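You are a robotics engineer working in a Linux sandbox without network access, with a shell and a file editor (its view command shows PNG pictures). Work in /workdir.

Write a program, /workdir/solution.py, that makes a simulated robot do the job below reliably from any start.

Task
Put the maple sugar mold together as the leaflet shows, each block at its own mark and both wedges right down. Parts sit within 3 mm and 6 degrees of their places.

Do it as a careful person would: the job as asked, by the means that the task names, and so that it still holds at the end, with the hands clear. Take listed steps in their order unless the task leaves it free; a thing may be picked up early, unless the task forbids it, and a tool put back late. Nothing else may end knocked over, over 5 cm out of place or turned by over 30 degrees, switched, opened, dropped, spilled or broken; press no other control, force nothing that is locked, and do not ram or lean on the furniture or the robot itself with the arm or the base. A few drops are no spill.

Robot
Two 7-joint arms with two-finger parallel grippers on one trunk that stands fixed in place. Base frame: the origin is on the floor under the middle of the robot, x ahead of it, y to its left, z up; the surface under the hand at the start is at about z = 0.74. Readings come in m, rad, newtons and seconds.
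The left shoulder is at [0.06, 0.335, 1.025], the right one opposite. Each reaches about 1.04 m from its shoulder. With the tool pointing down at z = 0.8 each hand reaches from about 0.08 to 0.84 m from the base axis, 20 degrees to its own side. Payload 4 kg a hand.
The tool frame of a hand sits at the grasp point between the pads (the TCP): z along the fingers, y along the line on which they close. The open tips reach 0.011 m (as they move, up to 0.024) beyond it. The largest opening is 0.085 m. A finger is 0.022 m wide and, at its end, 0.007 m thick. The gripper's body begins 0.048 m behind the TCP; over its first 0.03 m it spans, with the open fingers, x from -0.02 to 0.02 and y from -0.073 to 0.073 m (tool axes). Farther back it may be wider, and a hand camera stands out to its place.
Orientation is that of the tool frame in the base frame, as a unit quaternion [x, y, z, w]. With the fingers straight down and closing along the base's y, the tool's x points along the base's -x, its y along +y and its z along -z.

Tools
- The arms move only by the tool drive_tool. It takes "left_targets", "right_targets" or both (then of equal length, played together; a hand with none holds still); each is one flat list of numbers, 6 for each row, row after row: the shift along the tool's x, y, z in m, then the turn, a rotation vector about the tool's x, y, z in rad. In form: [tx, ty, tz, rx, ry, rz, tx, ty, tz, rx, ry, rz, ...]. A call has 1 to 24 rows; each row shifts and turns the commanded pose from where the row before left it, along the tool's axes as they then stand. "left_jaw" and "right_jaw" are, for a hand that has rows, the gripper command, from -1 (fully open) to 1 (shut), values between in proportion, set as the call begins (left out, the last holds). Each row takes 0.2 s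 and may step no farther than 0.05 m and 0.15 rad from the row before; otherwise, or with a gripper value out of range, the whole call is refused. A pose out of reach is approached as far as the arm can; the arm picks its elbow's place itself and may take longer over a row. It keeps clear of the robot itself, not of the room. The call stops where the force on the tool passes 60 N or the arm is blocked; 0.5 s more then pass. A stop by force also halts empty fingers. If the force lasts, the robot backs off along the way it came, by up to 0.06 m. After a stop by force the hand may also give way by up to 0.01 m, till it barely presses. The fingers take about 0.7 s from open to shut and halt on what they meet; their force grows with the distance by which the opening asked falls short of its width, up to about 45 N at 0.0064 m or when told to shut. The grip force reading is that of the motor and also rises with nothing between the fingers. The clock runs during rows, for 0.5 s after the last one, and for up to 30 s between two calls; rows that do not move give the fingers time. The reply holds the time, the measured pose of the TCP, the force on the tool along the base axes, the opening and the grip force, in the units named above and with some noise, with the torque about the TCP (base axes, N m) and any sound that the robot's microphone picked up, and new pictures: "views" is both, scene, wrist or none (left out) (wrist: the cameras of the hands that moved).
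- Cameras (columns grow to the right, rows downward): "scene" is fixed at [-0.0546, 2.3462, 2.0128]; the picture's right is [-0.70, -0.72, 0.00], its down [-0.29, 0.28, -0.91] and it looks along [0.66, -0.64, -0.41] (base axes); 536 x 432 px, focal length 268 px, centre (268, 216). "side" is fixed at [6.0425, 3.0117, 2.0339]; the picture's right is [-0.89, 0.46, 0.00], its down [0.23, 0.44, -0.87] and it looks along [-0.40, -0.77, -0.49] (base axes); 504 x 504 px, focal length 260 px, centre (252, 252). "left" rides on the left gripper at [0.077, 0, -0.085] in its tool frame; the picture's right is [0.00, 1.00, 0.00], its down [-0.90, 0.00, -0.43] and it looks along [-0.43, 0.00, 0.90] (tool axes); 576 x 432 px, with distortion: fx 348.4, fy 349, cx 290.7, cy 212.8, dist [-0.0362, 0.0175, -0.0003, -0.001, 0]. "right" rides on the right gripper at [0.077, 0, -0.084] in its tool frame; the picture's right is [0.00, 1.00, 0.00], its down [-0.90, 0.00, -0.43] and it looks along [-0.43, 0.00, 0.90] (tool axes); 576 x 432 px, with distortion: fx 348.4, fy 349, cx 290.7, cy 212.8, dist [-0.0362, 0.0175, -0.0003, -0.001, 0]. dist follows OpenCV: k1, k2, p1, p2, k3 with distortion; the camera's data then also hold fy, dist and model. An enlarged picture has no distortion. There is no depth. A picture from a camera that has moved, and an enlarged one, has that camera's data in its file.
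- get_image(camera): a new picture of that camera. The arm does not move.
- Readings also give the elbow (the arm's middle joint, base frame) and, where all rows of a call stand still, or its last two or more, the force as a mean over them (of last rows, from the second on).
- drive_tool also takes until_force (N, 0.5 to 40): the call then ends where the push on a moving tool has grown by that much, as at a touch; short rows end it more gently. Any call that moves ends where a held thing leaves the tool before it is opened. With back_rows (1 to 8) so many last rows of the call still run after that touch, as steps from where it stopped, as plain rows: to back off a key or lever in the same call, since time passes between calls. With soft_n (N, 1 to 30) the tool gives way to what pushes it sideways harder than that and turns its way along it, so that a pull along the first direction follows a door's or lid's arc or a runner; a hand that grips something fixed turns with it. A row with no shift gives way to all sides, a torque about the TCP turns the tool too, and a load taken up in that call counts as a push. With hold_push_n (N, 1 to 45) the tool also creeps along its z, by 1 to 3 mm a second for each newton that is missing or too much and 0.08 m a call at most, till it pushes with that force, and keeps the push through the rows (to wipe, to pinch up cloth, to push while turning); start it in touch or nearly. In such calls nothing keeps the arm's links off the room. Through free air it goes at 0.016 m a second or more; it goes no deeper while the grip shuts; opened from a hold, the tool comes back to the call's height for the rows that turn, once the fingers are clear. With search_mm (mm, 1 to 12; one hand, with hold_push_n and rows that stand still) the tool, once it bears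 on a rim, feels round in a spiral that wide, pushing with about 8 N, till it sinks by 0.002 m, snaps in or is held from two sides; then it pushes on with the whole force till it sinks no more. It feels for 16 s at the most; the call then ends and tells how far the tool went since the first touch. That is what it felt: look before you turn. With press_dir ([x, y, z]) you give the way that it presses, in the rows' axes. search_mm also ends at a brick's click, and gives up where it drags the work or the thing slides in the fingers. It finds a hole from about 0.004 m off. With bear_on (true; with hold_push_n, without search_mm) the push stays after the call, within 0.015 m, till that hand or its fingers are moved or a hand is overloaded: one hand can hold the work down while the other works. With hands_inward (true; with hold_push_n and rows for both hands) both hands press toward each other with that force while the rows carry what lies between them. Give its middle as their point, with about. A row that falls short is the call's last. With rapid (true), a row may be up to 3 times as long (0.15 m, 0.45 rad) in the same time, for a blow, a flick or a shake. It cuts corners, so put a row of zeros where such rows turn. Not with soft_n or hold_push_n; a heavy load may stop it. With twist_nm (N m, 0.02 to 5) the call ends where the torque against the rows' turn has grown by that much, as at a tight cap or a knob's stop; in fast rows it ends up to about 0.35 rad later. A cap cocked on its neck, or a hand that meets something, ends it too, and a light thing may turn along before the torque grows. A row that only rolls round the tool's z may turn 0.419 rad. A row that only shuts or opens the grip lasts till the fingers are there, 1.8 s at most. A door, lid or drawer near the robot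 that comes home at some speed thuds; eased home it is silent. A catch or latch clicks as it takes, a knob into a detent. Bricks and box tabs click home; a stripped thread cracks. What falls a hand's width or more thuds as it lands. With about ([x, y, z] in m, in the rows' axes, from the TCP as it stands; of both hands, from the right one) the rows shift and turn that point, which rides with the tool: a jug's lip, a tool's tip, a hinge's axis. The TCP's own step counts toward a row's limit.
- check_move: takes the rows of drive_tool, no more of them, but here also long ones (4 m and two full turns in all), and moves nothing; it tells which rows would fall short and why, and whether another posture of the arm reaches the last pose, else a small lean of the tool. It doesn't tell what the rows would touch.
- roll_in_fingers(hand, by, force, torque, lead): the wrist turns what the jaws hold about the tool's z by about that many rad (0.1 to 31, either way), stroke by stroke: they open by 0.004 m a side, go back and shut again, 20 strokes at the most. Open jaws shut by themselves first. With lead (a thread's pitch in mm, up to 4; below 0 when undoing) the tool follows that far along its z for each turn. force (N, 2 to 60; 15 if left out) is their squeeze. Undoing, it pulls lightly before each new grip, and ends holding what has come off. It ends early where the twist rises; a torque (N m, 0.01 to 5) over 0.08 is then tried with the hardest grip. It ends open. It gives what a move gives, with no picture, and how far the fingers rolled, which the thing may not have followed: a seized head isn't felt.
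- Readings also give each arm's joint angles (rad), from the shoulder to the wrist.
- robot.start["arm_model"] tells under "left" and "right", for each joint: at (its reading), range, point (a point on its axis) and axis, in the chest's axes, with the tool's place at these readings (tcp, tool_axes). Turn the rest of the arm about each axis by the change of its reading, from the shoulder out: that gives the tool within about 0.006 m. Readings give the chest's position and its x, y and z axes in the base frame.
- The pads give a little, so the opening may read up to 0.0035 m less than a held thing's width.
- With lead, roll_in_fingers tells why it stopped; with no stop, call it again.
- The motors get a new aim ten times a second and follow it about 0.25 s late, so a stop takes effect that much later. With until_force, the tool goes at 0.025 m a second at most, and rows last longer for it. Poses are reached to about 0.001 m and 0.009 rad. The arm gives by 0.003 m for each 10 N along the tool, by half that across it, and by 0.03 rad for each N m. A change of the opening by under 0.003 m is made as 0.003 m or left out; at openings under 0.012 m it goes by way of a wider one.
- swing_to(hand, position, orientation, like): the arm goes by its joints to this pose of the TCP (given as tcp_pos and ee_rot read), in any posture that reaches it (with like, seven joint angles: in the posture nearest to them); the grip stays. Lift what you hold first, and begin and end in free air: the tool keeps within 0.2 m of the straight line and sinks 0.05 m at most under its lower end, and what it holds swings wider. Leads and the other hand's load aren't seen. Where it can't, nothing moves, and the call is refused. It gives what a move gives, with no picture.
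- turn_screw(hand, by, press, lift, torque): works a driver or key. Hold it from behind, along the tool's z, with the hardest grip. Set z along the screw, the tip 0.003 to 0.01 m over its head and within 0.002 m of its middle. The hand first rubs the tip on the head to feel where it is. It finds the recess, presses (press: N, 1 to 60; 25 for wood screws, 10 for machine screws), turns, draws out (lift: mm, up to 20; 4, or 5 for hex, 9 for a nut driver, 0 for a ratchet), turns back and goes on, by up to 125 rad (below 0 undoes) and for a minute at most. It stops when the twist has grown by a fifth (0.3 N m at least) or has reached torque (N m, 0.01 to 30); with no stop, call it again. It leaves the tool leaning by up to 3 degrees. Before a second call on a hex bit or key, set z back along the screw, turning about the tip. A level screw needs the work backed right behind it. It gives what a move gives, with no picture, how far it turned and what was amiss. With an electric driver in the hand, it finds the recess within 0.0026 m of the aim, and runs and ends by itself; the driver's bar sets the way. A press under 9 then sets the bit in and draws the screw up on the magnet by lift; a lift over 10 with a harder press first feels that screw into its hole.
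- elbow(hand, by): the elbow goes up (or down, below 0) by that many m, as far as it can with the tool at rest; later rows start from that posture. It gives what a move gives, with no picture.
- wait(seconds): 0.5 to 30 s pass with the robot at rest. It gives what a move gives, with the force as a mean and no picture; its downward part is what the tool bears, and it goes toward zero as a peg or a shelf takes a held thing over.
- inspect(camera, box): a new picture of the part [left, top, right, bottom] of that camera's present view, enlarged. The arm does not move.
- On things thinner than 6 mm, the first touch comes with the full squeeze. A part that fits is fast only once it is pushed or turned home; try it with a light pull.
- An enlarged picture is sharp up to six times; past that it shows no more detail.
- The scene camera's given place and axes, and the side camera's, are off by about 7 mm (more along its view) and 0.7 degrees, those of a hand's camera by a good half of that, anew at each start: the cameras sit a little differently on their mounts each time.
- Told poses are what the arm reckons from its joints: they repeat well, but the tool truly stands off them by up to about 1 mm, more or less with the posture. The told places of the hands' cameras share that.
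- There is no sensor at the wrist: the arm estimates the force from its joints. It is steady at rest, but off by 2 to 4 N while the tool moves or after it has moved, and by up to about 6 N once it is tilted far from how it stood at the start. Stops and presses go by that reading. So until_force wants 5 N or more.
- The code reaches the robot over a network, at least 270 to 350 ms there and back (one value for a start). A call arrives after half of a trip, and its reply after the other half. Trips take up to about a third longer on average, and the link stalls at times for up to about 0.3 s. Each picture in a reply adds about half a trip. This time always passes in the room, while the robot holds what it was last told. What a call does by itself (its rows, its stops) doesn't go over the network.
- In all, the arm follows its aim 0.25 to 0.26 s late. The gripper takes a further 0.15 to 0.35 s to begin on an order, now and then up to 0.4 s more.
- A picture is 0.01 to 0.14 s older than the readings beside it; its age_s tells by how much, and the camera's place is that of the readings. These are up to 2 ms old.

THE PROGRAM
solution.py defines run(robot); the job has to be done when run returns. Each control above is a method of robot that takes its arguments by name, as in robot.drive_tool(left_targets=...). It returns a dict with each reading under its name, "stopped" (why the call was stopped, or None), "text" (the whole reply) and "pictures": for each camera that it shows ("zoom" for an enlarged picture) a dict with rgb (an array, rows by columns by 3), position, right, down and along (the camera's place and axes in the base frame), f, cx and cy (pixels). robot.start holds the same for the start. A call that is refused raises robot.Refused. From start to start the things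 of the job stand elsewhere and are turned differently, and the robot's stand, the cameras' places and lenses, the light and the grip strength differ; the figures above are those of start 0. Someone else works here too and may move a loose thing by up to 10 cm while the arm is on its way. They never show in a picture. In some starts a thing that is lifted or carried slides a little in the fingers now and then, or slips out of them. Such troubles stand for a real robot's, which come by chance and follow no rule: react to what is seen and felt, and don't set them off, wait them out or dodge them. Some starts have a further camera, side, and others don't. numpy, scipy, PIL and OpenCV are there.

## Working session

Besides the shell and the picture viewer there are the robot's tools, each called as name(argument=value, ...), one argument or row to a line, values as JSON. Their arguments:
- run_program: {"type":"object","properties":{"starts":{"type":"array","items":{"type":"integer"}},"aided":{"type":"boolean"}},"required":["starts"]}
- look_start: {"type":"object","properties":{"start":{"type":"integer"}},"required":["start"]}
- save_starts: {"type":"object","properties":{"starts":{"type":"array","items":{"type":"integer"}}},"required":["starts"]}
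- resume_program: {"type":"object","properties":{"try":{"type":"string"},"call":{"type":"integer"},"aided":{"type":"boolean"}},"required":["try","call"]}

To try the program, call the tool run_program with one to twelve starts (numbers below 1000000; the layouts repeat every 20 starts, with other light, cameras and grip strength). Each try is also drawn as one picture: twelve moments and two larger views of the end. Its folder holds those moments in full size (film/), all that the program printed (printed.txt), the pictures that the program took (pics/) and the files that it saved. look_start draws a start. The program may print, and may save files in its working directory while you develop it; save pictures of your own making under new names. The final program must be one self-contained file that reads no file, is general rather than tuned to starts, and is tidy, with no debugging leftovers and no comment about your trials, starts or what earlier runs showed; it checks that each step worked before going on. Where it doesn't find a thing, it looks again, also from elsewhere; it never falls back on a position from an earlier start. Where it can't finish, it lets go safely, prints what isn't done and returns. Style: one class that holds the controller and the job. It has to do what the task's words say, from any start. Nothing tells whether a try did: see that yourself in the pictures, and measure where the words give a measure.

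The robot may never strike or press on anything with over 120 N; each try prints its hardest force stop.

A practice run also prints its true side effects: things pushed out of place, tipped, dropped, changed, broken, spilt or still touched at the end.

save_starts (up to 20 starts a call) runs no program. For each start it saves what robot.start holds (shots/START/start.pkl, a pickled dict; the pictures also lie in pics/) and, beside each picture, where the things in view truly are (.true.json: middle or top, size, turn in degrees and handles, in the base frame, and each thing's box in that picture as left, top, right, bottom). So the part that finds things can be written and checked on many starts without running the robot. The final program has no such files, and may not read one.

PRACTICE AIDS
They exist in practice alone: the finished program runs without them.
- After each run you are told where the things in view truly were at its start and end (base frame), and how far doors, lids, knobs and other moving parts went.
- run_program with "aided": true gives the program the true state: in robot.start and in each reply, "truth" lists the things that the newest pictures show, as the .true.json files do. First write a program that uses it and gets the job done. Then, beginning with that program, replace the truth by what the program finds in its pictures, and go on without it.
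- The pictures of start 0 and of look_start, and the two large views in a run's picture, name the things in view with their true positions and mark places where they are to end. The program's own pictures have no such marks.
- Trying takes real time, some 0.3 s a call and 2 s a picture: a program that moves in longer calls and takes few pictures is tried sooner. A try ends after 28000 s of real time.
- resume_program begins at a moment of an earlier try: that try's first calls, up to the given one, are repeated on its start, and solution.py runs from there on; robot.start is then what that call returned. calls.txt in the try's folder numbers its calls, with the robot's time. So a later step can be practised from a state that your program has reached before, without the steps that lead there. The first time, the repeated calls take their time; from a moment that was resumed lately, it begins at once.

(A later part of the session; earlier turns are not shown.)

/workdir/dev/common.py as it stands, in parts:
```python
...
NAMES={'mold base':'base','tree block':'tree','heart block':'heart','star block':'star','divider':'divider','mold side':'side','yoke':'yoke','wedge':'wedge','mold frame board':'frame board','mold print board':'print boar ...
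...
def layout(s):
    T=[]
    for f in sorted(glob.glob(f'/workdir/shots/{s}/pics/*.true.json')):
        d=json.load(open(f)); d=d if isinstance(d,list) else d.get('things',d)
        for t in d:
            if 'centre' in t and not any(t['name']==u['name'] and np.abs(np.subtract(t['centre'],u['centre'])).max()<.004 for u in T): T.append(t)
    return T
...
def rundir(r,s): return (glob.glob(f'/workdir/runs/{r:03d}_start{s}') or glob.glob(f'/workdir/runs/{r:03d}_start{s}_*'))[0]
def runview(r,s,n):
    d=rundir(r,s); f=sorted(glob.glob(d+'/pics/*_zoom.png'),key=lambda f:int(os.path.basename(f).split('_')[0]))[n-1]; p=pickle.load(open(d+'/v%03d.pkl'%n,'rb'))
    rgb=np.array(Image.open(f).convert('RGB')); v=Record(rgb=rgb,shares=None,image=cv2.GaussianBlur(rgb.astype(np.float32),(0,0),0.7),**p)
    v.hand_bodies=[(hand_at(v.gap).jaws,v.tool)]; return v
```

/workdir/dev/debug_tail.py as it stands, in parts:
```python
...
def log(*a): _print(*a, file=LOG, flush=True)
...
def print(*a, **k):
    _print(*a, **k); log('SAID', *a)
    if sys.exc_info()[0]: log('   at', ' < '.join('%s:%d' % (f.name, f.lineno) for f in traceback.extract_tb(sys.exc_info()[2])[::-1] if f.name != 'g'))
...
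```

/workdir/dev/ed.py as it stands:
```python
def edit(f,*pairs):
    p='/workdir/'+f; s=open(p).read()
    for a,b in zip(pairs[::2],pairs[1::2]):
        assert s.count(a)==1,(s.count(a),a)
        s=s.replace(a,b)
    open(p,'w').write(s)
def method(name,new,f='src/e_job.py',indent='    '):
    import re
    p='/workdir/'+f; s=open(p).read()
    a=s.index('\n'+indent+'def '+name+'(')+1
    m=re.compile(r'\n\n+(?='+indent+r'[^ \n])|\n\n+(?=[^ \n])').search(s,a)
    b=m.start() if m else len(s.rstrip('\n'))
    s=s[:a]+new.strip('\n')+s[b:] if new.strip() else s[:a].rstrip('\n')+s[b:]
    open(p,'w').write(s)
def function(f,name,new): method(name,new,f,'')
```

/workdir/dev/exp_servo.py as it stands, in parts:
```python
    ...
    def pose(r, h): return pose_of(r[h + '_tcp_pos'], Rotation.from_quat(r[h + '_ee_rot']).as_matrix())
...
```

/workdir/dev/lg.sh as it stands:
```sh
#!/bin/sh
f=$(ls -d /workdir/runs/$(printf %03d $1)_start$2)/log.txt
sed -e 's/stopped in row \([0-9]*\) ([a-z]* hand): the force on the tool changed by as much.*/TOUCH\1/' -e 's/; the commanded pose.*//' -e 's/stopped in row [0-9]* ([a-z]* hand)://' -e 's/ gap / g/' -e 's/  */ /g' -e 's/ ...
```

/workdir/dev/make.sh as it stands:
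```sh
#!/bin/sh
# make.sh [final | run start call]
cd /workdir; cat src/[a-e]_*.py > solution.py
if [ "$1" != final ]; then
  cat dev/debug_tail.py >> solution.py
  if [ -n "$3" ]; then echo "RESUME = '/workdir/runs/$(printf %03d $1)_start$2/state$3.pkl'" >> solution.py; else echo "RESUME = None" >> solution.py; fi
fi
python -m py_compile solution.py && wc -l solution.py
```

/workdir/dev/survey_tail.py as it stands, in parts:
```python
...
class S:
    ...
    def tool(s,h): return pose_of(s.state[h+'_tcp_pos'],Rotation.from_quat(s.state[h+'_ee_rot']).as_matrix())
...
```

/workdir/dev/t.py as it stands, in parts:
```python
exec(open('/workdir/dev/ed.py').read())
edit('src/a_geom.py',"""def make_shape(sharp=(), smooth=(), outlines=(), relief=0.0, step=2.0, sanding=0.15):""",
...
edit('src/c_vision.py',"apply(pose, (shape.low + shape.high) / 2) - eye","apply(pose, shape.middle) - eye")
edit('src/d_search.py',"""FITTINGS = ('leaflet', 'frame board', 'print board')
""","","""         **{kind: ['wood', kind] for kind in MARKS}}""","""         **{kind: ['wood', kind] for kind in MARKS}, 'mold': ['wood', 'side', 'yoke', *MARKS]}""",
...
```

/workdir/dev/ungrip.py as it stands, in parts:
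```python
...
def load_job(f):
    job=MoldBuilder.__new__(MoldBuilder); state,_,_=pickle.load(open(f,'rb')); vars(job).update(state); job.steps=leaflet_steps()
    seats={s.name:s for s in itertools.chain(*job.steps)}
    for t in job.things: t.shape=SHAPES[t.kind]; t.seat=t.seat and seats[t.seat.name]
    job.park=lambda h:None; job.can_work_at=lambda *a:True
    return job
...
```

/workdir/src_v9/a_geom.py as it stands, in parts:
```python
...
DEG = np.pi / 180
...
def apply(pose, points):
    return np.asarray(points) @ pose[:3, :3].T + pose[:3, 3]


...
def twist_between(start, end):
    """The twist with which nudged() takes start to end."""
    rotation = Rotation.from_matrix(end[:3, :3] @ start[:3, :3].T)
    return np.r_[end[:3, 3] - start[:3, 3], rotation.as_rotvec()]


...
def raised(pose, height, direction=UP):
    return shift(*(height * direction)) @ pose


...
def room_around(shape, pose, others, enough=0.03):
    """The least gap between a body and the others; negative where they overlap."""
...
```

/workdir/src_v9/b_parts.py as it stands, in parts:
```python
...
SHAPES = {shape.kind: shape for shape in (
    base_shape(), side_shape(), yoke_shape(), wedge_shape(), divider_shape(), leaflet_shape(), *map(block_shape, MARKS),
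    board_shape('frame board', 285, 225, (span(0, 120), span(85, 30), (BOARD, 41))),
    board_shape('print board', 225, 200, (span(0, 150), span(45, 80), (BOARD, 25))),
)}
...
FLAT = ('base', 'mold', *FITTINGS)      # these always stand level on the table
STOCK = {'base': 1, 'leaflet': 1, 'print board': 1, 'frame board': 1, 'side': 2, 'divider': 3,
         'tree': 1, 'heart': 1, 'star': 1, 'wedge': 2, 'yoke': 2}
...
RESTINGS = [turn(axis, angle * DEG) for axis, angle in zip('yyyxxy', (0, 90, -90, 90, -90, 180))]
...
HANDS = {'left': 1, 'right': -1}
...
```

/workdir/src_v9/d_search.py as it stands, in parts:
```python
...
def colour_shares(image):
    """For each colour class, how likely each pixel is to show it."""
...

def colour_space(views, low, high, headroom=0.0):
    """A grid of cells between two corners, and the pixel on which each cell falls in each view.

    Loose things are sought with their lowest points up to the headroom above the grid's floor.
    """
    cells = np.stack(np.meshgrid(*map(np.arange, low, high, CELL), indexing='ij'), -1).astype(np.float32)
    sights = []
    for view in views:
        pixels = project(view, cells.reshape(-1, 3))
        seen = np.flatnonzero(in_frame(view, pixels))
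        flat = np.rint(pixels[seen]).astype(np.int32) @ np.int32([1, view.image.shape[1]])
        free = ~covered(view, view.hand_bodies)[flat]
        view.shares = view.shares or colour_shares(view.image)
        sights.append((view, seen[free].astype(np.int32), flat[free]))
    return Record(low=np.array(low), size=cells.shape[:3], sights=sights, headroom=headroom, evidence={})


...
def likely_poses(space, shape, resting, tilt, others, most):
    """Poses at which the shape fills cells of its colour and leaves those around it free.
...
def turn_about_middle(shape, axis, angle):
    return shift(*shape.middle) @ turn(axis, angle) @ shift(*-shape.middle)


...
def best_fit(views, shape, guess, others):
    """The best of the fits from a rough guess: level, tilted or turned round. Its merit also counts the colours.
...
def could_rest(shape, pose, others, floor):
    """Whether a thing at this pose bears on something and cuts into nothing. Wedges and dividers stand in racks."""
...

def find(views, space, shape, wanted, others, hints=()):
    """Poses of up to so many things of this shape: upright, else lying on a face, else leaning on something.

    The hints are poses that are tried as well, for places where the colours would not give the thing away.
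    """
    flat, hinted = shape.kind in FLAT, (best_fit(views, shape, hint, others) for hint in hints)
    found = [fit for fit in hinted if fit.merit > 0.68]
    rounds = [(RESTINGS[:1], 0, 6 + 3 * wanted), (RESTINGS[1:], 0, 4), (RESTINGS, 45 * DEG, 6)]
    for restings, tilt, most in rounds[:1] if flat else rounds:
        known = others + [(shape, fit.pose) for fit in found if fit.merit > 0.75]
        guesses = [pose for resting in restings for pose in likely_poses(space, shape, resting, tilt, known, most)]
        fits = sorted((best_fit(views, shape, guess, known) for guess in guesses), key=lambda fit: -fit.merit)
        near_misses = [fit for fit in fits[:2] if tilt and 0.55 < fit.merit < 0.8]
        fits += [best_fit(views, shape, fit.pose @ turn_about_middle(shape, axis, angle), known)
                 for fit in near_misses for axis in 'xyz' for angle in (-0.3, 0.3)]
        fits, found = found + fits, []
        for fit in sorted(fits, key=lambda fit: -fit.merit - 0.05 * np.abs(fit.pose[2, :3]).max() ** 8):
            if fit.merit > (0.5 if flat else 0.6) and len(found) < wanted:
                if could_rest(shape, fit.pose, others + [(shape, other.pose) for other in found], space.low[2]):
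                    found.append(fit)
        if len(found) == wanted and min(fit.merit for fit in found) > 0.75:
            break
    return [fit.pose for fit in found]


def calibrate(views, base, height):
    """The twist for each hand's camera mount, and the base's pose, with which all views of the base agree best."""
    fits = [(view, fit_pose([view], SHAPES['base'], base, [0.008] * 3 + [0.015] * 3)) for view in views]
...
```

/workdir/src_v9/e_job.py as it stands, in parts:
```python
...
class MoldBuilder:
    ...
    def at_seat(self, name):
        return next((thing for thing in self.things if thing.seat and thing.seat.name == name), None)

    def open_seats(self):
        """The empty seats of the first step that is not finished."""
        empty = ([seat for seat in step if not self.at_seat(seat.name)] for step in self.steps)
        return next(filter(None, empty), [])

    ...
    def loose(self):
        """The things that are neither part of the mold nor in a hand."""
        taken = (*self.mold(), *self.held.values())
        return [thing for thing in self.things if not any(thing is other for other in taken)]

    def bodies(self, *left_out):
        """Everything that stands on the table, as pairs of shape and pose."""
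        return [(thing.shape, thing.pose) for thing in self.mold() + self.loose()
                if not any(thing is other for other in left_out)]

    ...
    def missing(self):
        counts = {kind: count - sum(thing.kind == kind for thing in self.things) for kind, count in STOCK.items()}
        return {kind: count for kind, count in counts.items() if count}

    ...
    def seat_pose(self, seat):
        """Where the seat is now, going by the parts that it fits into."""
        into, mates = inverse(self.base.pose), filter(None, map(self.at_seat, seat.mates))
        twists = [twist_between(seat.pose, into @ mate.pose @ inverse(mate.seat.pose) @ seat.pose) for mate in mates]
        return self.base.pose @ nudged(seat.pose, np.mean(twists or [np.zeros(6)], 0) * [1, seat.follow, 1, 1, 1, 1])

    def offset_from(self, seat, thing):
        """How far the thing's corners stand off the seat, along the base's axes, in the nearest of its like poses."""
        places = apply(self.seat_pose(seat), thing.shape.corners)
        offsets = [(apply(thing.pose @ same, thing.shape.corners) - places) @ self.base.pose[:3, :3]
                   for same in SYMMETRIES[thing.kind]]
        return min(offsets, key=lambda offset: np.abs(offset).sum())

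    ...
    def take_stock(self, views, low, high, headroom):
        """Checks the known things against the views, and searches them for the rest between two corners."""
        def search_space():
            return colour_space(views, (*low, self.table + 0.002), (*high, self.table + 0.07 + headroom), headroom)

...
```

resume_program(
  try="runs/032_start202",
  call=241,
)

```text
start 202: the program ran to its end; ended at 2575 s after 1017 calls; force stops 0; side effects: none; picture: runs/036_start202/film.png
truly, at the start (base frame, m): mold base middle [0.583, -0.117, 0.771], turned 179.0 degrees; tree block middle [0.476, -0.469, 0.76], turned 178.0 degrees; heart block middle [0.516, -0.282, 0.757], turned 90.0 degrees; star block middle [0.507, -0.405, 0.76], turned -90.0 degrees; divider middle [0.61, -0.345, 0.783], turned -90.0 degrees; divider middle [0.61, -0.405, 0.783], turned -90.0 degrees; divider middle [0.61, -0.465, 0.783], turned -90.0 degrees; mold side middle [0.485, 0.2, 0.773], turned -90.0 degrees; yoke middle [0.62, 0.337, 0.768], turned -43.0 degrees; wedge middle [0.66, 0.235, 0.781], turned -90.0 degrees; mold side middle [0.537, 0.2, 0.773], turned 90.0 degrees; yoke middle [0.692, 0.076, 0.751], turned -132.0 degrees; wedge middle [0.66, 0.165, 0.781], turned -90.0 degrees; mold print board middle [0.565, -0.405, 0.752], turned -90.0 degrees; mold frame board middle [0.575, 0.2, 0.76], turned -90.0 degrees
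truly, at the end (base frame, m): mold base middle [0.484, -0.06, 0.771], turned 180.0 degrees; tree block middle [0.542, -0.063, 0.767], turned 179.0 degrees; heart block middle [0.484, -0.063, 0.767], turned 180.0 degrees; star block middle [0.426, -0.062, 0.767], turned 179.0 degrees; divider middle [0.61, -0.345, 0.783], turned -90.0 degrees; divider middle [0.61, -0.405, 0.783], turned -90.0 degrees; divider middle [0.61, -0.465, 0.783], turned -90.0 degrees; mold side middle [0.485, 0.2, 0.773], turned -90.0 degrees; yoke middle [0.62, 0.337, 0.768], turned -43.0 degrees; wedge middle [0.66, 0.235, 0.781], turned -90.0 degrees; mold side middle [0.537, 0.2, 0.773], turned 90.0 degrees; yoke middle [0.692, 0.076, 0.751], turned -132.0 degrees; wedge middle [0.66, 0.165, 0.781], turned -90.0 degrees; battery charger middle [0.46, 0.68, 0.89], turned 90.0 degrees; mold print board middle [0.565, -0.405, 0.752], turned -90.0 degrees; lamp battery middle [0.63, 0.62, 0.881], turned -86.0 degrees
truly, parts that move: battery charger power button slides from 0 (shut) to 3 (open) mm: -0 at the start, -0 to -0 on the way, -0 at the end; kitchen scale tare button slides from 0 (shut) to 2 (open) mm: -0 at the start, -0 to -0 on the way, -0 at the end
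Setback: no part for the tree block is to be seen.
Setback: no part for the tree block is to be seen.
Setback: the jaws did not close on the tree as they should.
Setback: no part for the tree block is to be seen.
Setback: no part for the tree block is to be seen.
Setback: the tree could not be gripped where it lay.
Setback: no part for the tree block is to be seen.
Setback: no part for the tree block is to be seen.
Setback: the tree is not where it was.
Setback: the tree could not be gripped where it lay.
Setback: no part for the tree block is to be seen.
Setback: the tree could not be gripped where it lay.
Not done: tree block, marked-edge side, plain-edge side, divider after the tree, divider after the heart, divider after the star, tree-end yoke, star-end yoke, tree-end wedge, star-end wedge.
seated 2 t 2575.2 cpu 929 rail 0.15 edge 0.51
```

```bash
cd /workdir && dev/make.sh final >/dev/null; dev/lg.sh 36 202 | grep -E "STOCK|SAID|SEATED|CHOOSE|PASS|HAND|\+ (tree|star|heart)|CHECKPOINT" | cut -c1-170 | head -50; cat > /tmp/a.py <<'EOF'
exec(open('/workdir/dev/ungrip.py').read().split("if __name__")[0])
d=rundir(36,202); cp=[int(l.split()[1]) for l in open(d+'/log.txt') if l.startswith('CHECKPOINT')][1]
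job=load_job(d+'/state%d.pkl'%cp)
off=len(glob.glob(d+'/pics/*_zoom.png'))-len(glob.glob(d+'/v*.pkl')); print('offset',off)
V=[runview(36,202,n) for n in range(1,11)]
for v in V: v.camera=v.tool@job.mount[v.hand]; v.shares=colour_shares(v.image)
seat=job.open_seats()[0]; sh=SHAPES[seat.kind]
for h in (0,.012,.024):
    f=best_fit(V,sh,raised(job.seat_pose(seat),h),job.bodies())
    print(seat.name,f.merit,f.support,f.count,twist_between(job.seat_pose(seat),f.pose)*1e3,could_rest(sh,f.pose,job.bodies(),job.table),room_around(sh,f.pose,job.bodies()))
for s in itertools.chain(*job.steps):
    others=[(SHAPES['base'],np.eye(4))]+[(SHAPES[o.kind],o.pose) for o in itertools.chain(*job.steps) if o is not s]
    print(s.name,'%.4f'%room_around(SHAPES[s.kind],s.pose,others))
EOF
python /tmp/a.py
```

```text
CHECKPOINT 0
STOCK 75s missing {'tree': 1} lost False table 0.7396
 + heart [515.96 -282.07 755.45] [90. 20. 1.] 
 + star [376.14 66.19 751.55] [-94. 0. 180.] 
STOCK 48s missing {'tree': 1} lost False table 0.7396
CHECKPOINT 100
CHOOSE heart right ['heart block'] cost 1.76 tip [0.19 0. 7.27] dir [0.26 0. -0.97] w 54 [76. 64.] lean [5. 15.] of 800 1.4s
CHECKPOINT 118
CHOOSE heart right ['heart block'] cost 0.47 tip [0.44 -0.75 7.54] dir [0.26 0. -0.97] w 54 [64.] lean [15.] of 1 0.0s
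SEATED heart block
CHECKPOINT 135
CHOOSE none of 0 0.0s
PASS 0.2s star right [] cost 2.06 tip [0. -2.01 15.51] dir [0. -0.26 0.97] w 48 [70.] lean [15.] 
CHOOSE star right [] cost 2.06 tip [0. -2.01 15.51] dir [0. -0.26 0.97] w 48 [70.] lean [15.] of 1 0.0s
CHECKPOINT 153
CHOOSE none of 0 0.0s
PASS 0.2s star right [] cost 0.00 tip [0.81 -1.27 14.97] dir [-0.01 -0.25 0.97] w 48 [] lean [] 
HAND_OVER
CHECKPOINT 177
CHOOSE star left ['star block'] cost 1.43 tip [5.98 0.91 1.2 ] dir [0.01 -0.01 -1. ] w 54 [64.] lean [1.] of 1 0.0s
SEATED star block
CHECKPOINT 197
SAID Setback: no part for the tree block is to be seen.
CHECKPOINT 197
STOCK 30s missing {'tree': 1} lost False table 0.7396
STOCK 40s missing {'tree': 1} lost False table 0.7396
STOCK 45s missing {'tree': 1} lost False table 0.7396
CHECKPOINT 314
SAID Setback: no part for the tree block is to be seen.
CHECKPOINT 314
STOCK 25s missing {} lost False table 0.7396
 + tree [759.45 549.1 772.2 ] [170. 10. -142.] 
CHECKPOINT 328
CHOOSE none of 0 0.0s
PASS 1.1s none
CHOOSE tree left [] cost 5.54 tip [0. -19.46 9. ] dir [0. 0.97 0.26] w 48 [70.] lean [38.] of 64 0.1s
CHECKPOINT 335
CHOOSE none of 0 0.0s
PASS 0.6s tree left [] cost 2.95 tip [0. -10.53 8.85] dir [0. 0.87 0.5 ] w 48 [70.] lean [25.] 
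CHOOSE tree left [] cost 2.95 tip [0. -10.53 8.85] dir [0. 0.87 0.5 ] w 48 [70.] lean [25.] of 1 0.0s
CHECKPOINT 344
CHOOSE none of 0 0.0s
PASS 0.3s tree left [] cost 2.68 tip [0. -13.53 14.04] dir [0. 0.87 0.5 ] w 48 [70.] lean [24.] 
CHOOSE tree left [] cost 2.68 tip [0. -13.53 14.04] dir [0. 0.87 0.5 ] w 48 [70.] lean [24.] of 1 0.0s
CHECKPOINT 353
CHOOSE none of 0 0.0s
PASS 0.8s tree left [] cost 4.13 tip [0. -14. 6.85] dir [0. 0.87 0.5 ] w 48 [70.] lean [25.] 
CHOOSE tree left [] cost 4.13 tip [0. -14. 6.85] dir [0. 0.87 0.5 ] w 48 [70.] lean [25.] of 1 0.0s
CHECKPOINT 362
CHOOSE none of 0 0.0s
offset 1
tree block 0.08561638813526642 0.15178186175851108 1075 [  12.69    9.91    0.25   -0.45    0.59 -351.92] False -0.006736271888822469
tree block 0.09607702492584853 0.17554939145354845 1136 [   7.29    7.94   13.6    -0.37    0.04 -396.07] False -0.003879389808606082
tree block 0.08374874967347133 0.16688876218872864 1110 [ -3.4    1.76  23.83  -0.15  -0.33 198.25] True -0.0005102634954433916
tree block -0.0070
heart block -0.0070
star block -0.0070
marked-edge side -0.0090
plain-edge side -0.0090
divider after the tree 0.0000
divider after the heart 0.0000
divider after the star 0.0000
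tree-end yoke -0.0061
star-end yoke -0.0061
tree-end wedge -0.0061
star-end wedge -0.0061
```

```bash
cd /workdir && cat > /tmp/e.py <<'EOF'
exec(open('/workdir/dev/ed.py').read())
function('src/d_search.py','find','''def find(views, space, shape, wanted, others, hints=()):
    """Poses of up to so many things of this shape: upright, else lying on a face, else leaning on something.

    The hints are poses in seats. There the colours would not give the thing away, and it reaches into other parts.
    """
    flat, hinted = shape.kind in FLAT, [best_fit(views, shape, hint, others) for hint in hints]
    found = seated = [fit for fit in hinted if fit.merit > 0.68]
    rounds = [(RESTINGS[:1], 0, 6 + 3 * wanted), (RESTINGS[1:], 0, 4), (RESTINGS, 45 * DEG, 6)]
    for restings, tilt, most in rounds[:1] if flat else rounds:
        known = others + [(shape, fit.pose) for fit in found if fit.merit > 0.75]
        guesses = [pose for resting in restings for pose in likely_poses(space, shape, resting, tilt, known, most)]
        fits = sorted((best_fit(views, shape, guess, known) for guess in guesses), key=lambda fit: -fit.merit)
        near_misses = [fit for fit in fits[:2] if tilt and 0.55 < fit.merit < 0.8]
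        fits += [best_fit(views, shape, fit.pose @ turn_about_middle(shape, axis, angle), known)
                 for fit in near_misses for axis in 'xyz' for angle in (-0.3, 0.3)]
        fits, found = found + fits, []
        for fit in sorted(fits, key=lambda fit: -fit.merit - 0.05 * np.abs(fit.pose[2, :3]).max() ** 8):
            if fit.merit > (0.5 if flat else 0.6) and len(found) < wanted:
                rivals = [(shape, other.pose) for other in found]
                if any(fit is other for other in seated):
                    found += [fit] * bool(room_around(shape, fit.pose, rivals) > 0)
                elif could_rest(shape, fit.pose, others + rivals, space):
                    found.append(fit)
        if len(found) == wanted and min(fit.merit for fit in found) > 0.75:
            break
    return [fit.pose for fit in found]
''')
function('src/d_search.py','could_rest','''def could_rest(shape, pose, others, space):
    """Whether a thing at this pose is over the table, bears on something and cuts into nothing but its rack."""
    racked = shape.kind in ('wedge', 'divider') and pose[2, 2] > 0.9
    boards = [body for body in others if 'board' in body[0].kind and not racked]
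    solid = [body for body in others if 'board' not in body[0].kind]
    if shape.kind not in FLAT and (space.outline @ [*apply(pose, shape.middle)[:2], 1]).max() > 0.01:
        return False
    borne = apply(pose, shape.corners)[:, 2].min() < space.low[2] + 0.025 or room_around(shape, pose, others) < 0.005
    return borne and room_around(shape, pose, solid) > -0.0025 and room_around(shape, pose, boards) > -0.005
''')
edit('src/d_search.py',
"def colour_space(views, low, high, headroom=0.0):","def colour_space(views, low, high, headroom=0.0, outline=None):",
"    Loose things are sought with their lowest points up to the headroom above the grid's floor.",
"    Loose things are sought within the table's outline, their lowest points up to the headroom above the grid's floor.",
"sights=sights, headroom=headroom, evidence={})","sights=sights, headroom=headroom, outline=outline,\n                  evidence={})")
edit('src/e_job.py',
"            return colour_space(views, (*low, self.table + 0.002), (*high, self.table + 0.07 + headroom), headroom)",
"            floor, ceiling = self.table + 0.002, self.table + 0.07 + headroom\n            return colour_space(views, (*low, floor), (*high, ceiling), headroom, self.outline)")
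EOF
python /tmp/e.py; cat > /tmp/a.py <<'EOF'
exec(open('/workdir/dev/ungrip.py').read().split("if __name__")[0])
# how far inside the found outline do the parts of all layouts lie?
worst=[]
for d in sorted(glob.glob('/workdir/runs/0[23]*_start*')):
    S=sorted(glob.glob(d+'/state*.pkl'),key=lambda f:int(f.split('state')[-1][:-4]))
    if len(S)<2: continue
    try: job=load_job(S[1])
    except Exception: continue
    if job.outline is None: continue
    s=int(d.split('start')[-1].split('_')[0])
    T=[t for t in layout(s%20) if NAMES.get(t['name']) in STOCK and 'board' not in t['name']]
    if T:
        m=max(((job.outline@[*t['centre'][:2],1]).max(),t['name']) for t in T); worst.append((round(m[0],3),m[1],d[-12:]))
print(len(worst),sorted(worst)[::-1][:8])
d=rundir(36,202); cp=[int(l.split()[1]) for l in open(d+'/log.txt') if l.startswith('CHECKPOINT')][1]
job=load_job(d+'/state%d.pkl'%cp); F=sorted(glob.glob(d+'/pics/*_zoom.png'),key=lambda f:int(os.path.basename(f).split('_')[0]))
V=[]
for n in range(1,11):
    v=runview(36,202,n); v.rgb=np.array(Image.open(F[n]).convert('RGB')); v.image=cv2.GaussianBlur(v.rgb.astype(np.float32),(0,0),0.7)
    v.camera=v.tool@job.mount[v.hand]; v.shares=colour_shares(v.image); V.append(v)
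seat=job.open_seats()[0]; sh=SHAPES[seat.kind]
for h in (0,.012,.024):
    f=best_fit(V,sh,raised(job.seat_pose(seat),h),job.bodies())
    print(seat.name,f.merit,f.support,f.count,twist_between(job.seat_pose(seat),f.pose)*1e3)
job.take_stock(V,(.2,-.72),(1.05,.72),.02); print(job.missing(),[t.seat.name for t in job.things if t.seat])
EOF
python /tmp/a.py; cat dev/refind2.py | head -40
```

```text
43 [(np.float64(-0.148), 'mold side', '030_start117'), (np.float64(-0.152), 'mold side', '/020_start17'), (np.float64(-0.155), 'yoke', '026_start105'), (np.float64(-0.155), 'yoke', '025_start105'), (np.float64(-0.157), 'yoke', '/021_start39'), (np.float64(-0.158), 'yoke', '027_start109'), (np.float64(-0.159), 'yoke', '/021_start42'), (np.float64(-0.159), 'yoke', '/020_start16')]
tree block 0.8871110471596214 0.8945411108182368 930 [  0.66   0.28  -1.05  -0.67   0.94 -16.32]
tree block 0.8876613720747816 0.8955498503834929 939 [  0.61   0.26  -1.08  -2.32   3.62 -16.22]
tree block 0.8872753181087865 0.8952298667788393 929 [  0.62   0.26  -1.08  -2.2    3.5  -16.8 ]
{} ['tree block']
import sys
SRC=sys.argv[1]
exec(open('/workdir/dev/ungrip.py').read().split("if __name__")[0].replace("exec(open('/workdir/dev/common.py').read())","exec(open('/workdir/dev/common.py').read().replace('/workdir/src/','/workdir/'+SRC+'/'))"))
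import time
from multiprocessing import Pool
cases=[(116,514,range(101,104)),(116,514,range(104,114)),(116,514,range(104,126)),(116,627,range(126,129)),(116,741,range(151,154)),(116,741,range(155,158)),(116,741,range(180,183)),(116,741,range(230,233)),(116,741,range(259,262)),(124,692,range(139,149)),(124,692,range(139,161)),(124,692,range(164,174))]
def one(c):
    s,cp,ns=c; job=load_job('/workdir/runs/030_start%d/state%d.pkl'%(s,cp)); t0=time.process_time()
    for t in job.loose():
        if t.kind=='wedge': job.forget(t)
    V=[runview(30,s,n) for n in ns]; p=np.array([.53,.14])
    job.take_stock(V,p-.22,p+.22,.07) if len(V)==3 else job.take_stock(V,(.2,-.72),(1.05,.72),.06)
    return ' '.join(map(str,(c,job.missing(),[(apply(t.pose,t.shape.middle)*1e3,t.pose[:3,2]) for t in job.loose() if t.kind=='wedge'],'%.0fs'%(time.process_time()-t0))))
if __name__=='__main__':
    cv2.setNumThreads(1)
    with Pool(2) as P_:
        for l in P_.imap(one,cases): print(l.replace('array',''),flush=True)
```

```bash
cd /workdir && cat > dev/hints.py <<'EOF'
exec(open('/workdir/dev/ungrip.py').read().split("if __name__")[0])
from multiprocessing import Pool
cases=[]
for d in sorted(glob.glob('/workdir/runs/02[157]_start*')+glob.glob('/workdir/runs/030_start*')):
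    r,s=int(d.split('/')[-1][:3]),int(d.split('start')[-1].split('_')[0]); Ls=open(d+'/log.txt').read().split('\n')
    if not Ls[0].startswith('CHECKPOINT 0'): continue
    ns=[]
    for m in Ls:
        if m.startswith('CHECKPOINT'): ns=[]; cp=int(m.split()[1])
        if m.startswith('  pic'): ns.append(int(m.split()[1]))
        if m.startswith('STOCK') and cp and 2<=len(ns)<=4: cases.append((d,r,s,cp,list(ns)))
def one(c):
    d,r,s,cp,ns=c; job=load_job(d+'/state%d.pkl'%cp); V=[runview(r,s,n) for n in ns]; out=[]
    for v in V: v.shares=colour_shares(v.image)
    seats={x.name:x for x in itertools.chain(*job.steps)}
    job.held=dict.fromkeys(HANDS); job.things=[Record(kind=k,shape=SHAPES[k],pose=p,seat=n and seats[n]) for k,p,n in pickle.load(open(d+'/v%03d.pkl'%ns[-1],'rb'))['bodies']]
    def merit(seat,others): return max(best_fit(V,SHAPES[seat.kind],raised(job.seat_pose(seat),h),others).merit for h in (0,.012,.024))
    for seat in job.open_seats():
        near=[t for t in job.loose() if t.kind==seat.kind and np.abs(job.offset_from(seat,t)[:,:2]).max()<.015]
        out.append(('near' if near else 'empty',seat.kind,round(merit(seat,job.bodies(*near)),2),r,s,cp))
    last=[st for st in job.steps if any(job.at_seat(x.name) for x in st)]
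    for seat in (last[-1][:3] if last else []):
        t=job.at_seat(seat.name)
        if t: out.append(('full',seat.kind,round(merit(seat,job.bodies(t)),2),r,s,cp))
    return out
if __name__=='__main__':
    cv2.setNumThreads(1); print(len(cases),flush=True)
    with Pool(2) as P_: R=[x for o in P_.imap(one,cases) for x in o]
    for st in ('empty','near','full'):
        for k in ('tree','heart','star','side','divider','yoke','wedge'):
            m=sorted((float(x[2]),*x[3:]) for x in R if x[:2]==(st,k))
            if m: print(st,k,len(m),'quantiles',np.quantile([x[0] for x in m],[0,.1,.5,.9,1]),'top',m[-3:] if st=='empty' else '')
EOF
time timeout 570 python dev/hints.py
```

```text
161
empty tree 8 quantiles [ 0.   -0.    0.04  0.13  0.13] top [(0.13, 25, 101, 85), (0.13, 27, 108, 55), (0.13, 30, 122, 54)]
empty heart 8 quantiles [0.07 0.08 0.15 0.24 0.26] top [(0.2, 27, 109, 146), (0.23, 25, 105, 68), (0.26, 25, 100, 136)]
empty star 6 quantiles [0.   0.05 0.12 0.15 0.15] top [(0.13, 27, 108, 55), (0.14, 27, 112, 154), (0.15, 25, 105, 68)]
empty side 14 quantiles [0.12 0.12 0.14 0.16 0.17] top [(0.16, 25, 103, 284), (0.16, 25, 107, 357), (0.17, 25, 103, 491)]
empty divider 24 quantiles [0.   0.   0.42 0.72 0.86] top [(0.78, 25, 101, 820), (0.81, 25, 101, 1196), (0.86, 25, 101, 990)]
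empty yoke 54 quantiles [0.   0.   0.18 0.24 0.37] top [(0.31, 27, 114, 1318), (0.34, 27, 108, 395), (0.37, 27, 113, 369)]
empty wedge 73 quantiles [0.   0.   0.25 0.37 0.43] top [(0.42, 27, 118, 858), (0.42, 30, 119, 592), (0.43, 30, 124, 981)]
near yoke 5 quantiles [0.72 0.74 0.8  0.82 0.82] top 
full tree 5 quantiles [0.79 0.79 0.82 0.85 0.86] top 
full heart 5 quantiles [0.22 0.46 0.89 0.92 0.93] top 
full star 7 quantiles [0.38 0.39 0.84 0.88 0.9 ] top 
full side 10 quantiles [0.68 0.78 0.84 0.88 0.88] top 
full divider 69 quantiles [ 0.   -0.    0.75  0.87  0.94] top 
full yoke 61 quantiles [0.   0.   0.72 0.85 0.88] top 
full wedge 89 quantiles [ 0.   -0.    0.81  0.92  0.98] top 
real	3m6.341s
user	6m7.417s
sys	0m2.274s
```

```bash
cd /workdir && rm -rf src_v9 && cp -r src src_v9 && dev/make.sh final && md5sum solution.py && awk 'length>120' solution.py | wc -l; python -m pyflakes solution.py 2>&1 | head; timeout 560 python dev/refind2.py src | cut -c1-200
```

```text
1880 solution.py
d6adbcfdd51d2d9d3650be3d83ea9ebe  solution.py
0
python3.13: No module named pyflakes
(116, 514, range(101, 104)) {} [(([530.92, 131.56, 765.11]), ([-0.27, -0.88,  0.4 ]))] 47s
(116, 514, range(104, 114)) {} [(([529.96, 131.2 , 764.54]), ([-0.29, -0.88,  0.38]))] 66s
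(116, 514, range(104, 126)) {'wedge': 1} [] 48s
(116, 627, range(126, 129)) {} [(([529.13, 147.85, 790.16]), ([-0.28, -0.39,  0.88]))] 3s
(116, 741, range(151, 154)) {} [(([531.3 , 133.48, 767.56]), ([-0.23, -0.97,  0.05]))] 11s
(116, 741, range(155, 158)) {} [(([531.25, 131.49, 765.08]), ([-0.26, -0.88,  0.41]))] 46s
(116, 741, range(180, 183)) {} [(([530.62, 139.35, 776.81]), ([-0.2 , -0.98, -0.1 ]))] 11s
(116, 741, range(230, 233)) {} [(([531.4 , 131.75, 764.47]), ([-0.28, -0.72,  0.63]))] 29s
(116, 741, range(259, 262)) {} [(([531.14, 134.95, 768.34]), ([-0.3 , -0.7 ,  0.65]))] 43s
(124, 692, range(139, 149)) {} [(([710.55, 365.26, 757.14]), ([0.99, 0.08, 0.07]))] 27s
(124, 692, range(139, 161)) {} [(([710.32, 364.97, 756.73]), ([1.  , 0.07, 0.07]))] 26s
(124, 692, range(164, 174)) {} [(([642.7 ,  43.7 , 769.67]), ([-0.,  0.,  1.]))] 14s
```

```bash
cd /workdir && timeout 560 python dev/refind2.py src_v8 | cut -c1-200
```

```text
(116, 514, range(101, 104)) {} [(([531.25, 131.59, 763.01]), ([-0.26, -0.93,  0.28]))] 43s
(116, 514, range(104, 114)) {} [(([529.96, 131.2 , 764.54]), ([-0.29, -0.88,  0.38]))] 58s
(116, 514, range(104, 126)) {'wedge': 1} [] 41s
(116, 627, range(126, 129)) {} [(([529.13, 147.85, 790.16]), ([-0.28, -0.39,  0.88]))] 3s
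(116, 741, range(151, 154)) {} [(([531.3 , 133.48, 767.56]), ([-0.23, -0.97,  0.05]))] 10s
(116, 741, range(155, 158)) {} [(([531.45, 131.7 , 764.41]), ([-0.25, -0.9 ,  0.37]))] 46s
(116, 741, range(180, 183)) {} [(([530.62, 139.35, 776.81]), ([-0.2 , -0.98, -0.1 ]))] 11s
(116, 741, range(230, 233)) {} [(([531.4 , 131.75, 764.47]), ([-0.28, -0.72,  0.63]))] 29s
(116, 741, range(259, 262)) {} [(([531.14, 134.95, 768.34]), ([-0.3 , -0.7 ,  0.65]))] 48s
(124, 692, range(139, 149)) {} [(([710.55, 365.26, 757.14]), ([0.99, 0.08, 0.07]))] 25s
(124, 692, range(139, 161)) {} [(([710.32, 364.97, 756.73]), ([1.  , 0.07, 0.07]))] 33s
(124, 692, range(164, 174)) {} [(([642.7 ,  43.7 , 769.67]), ([-0.,  0.,  1.]))] 18s
```

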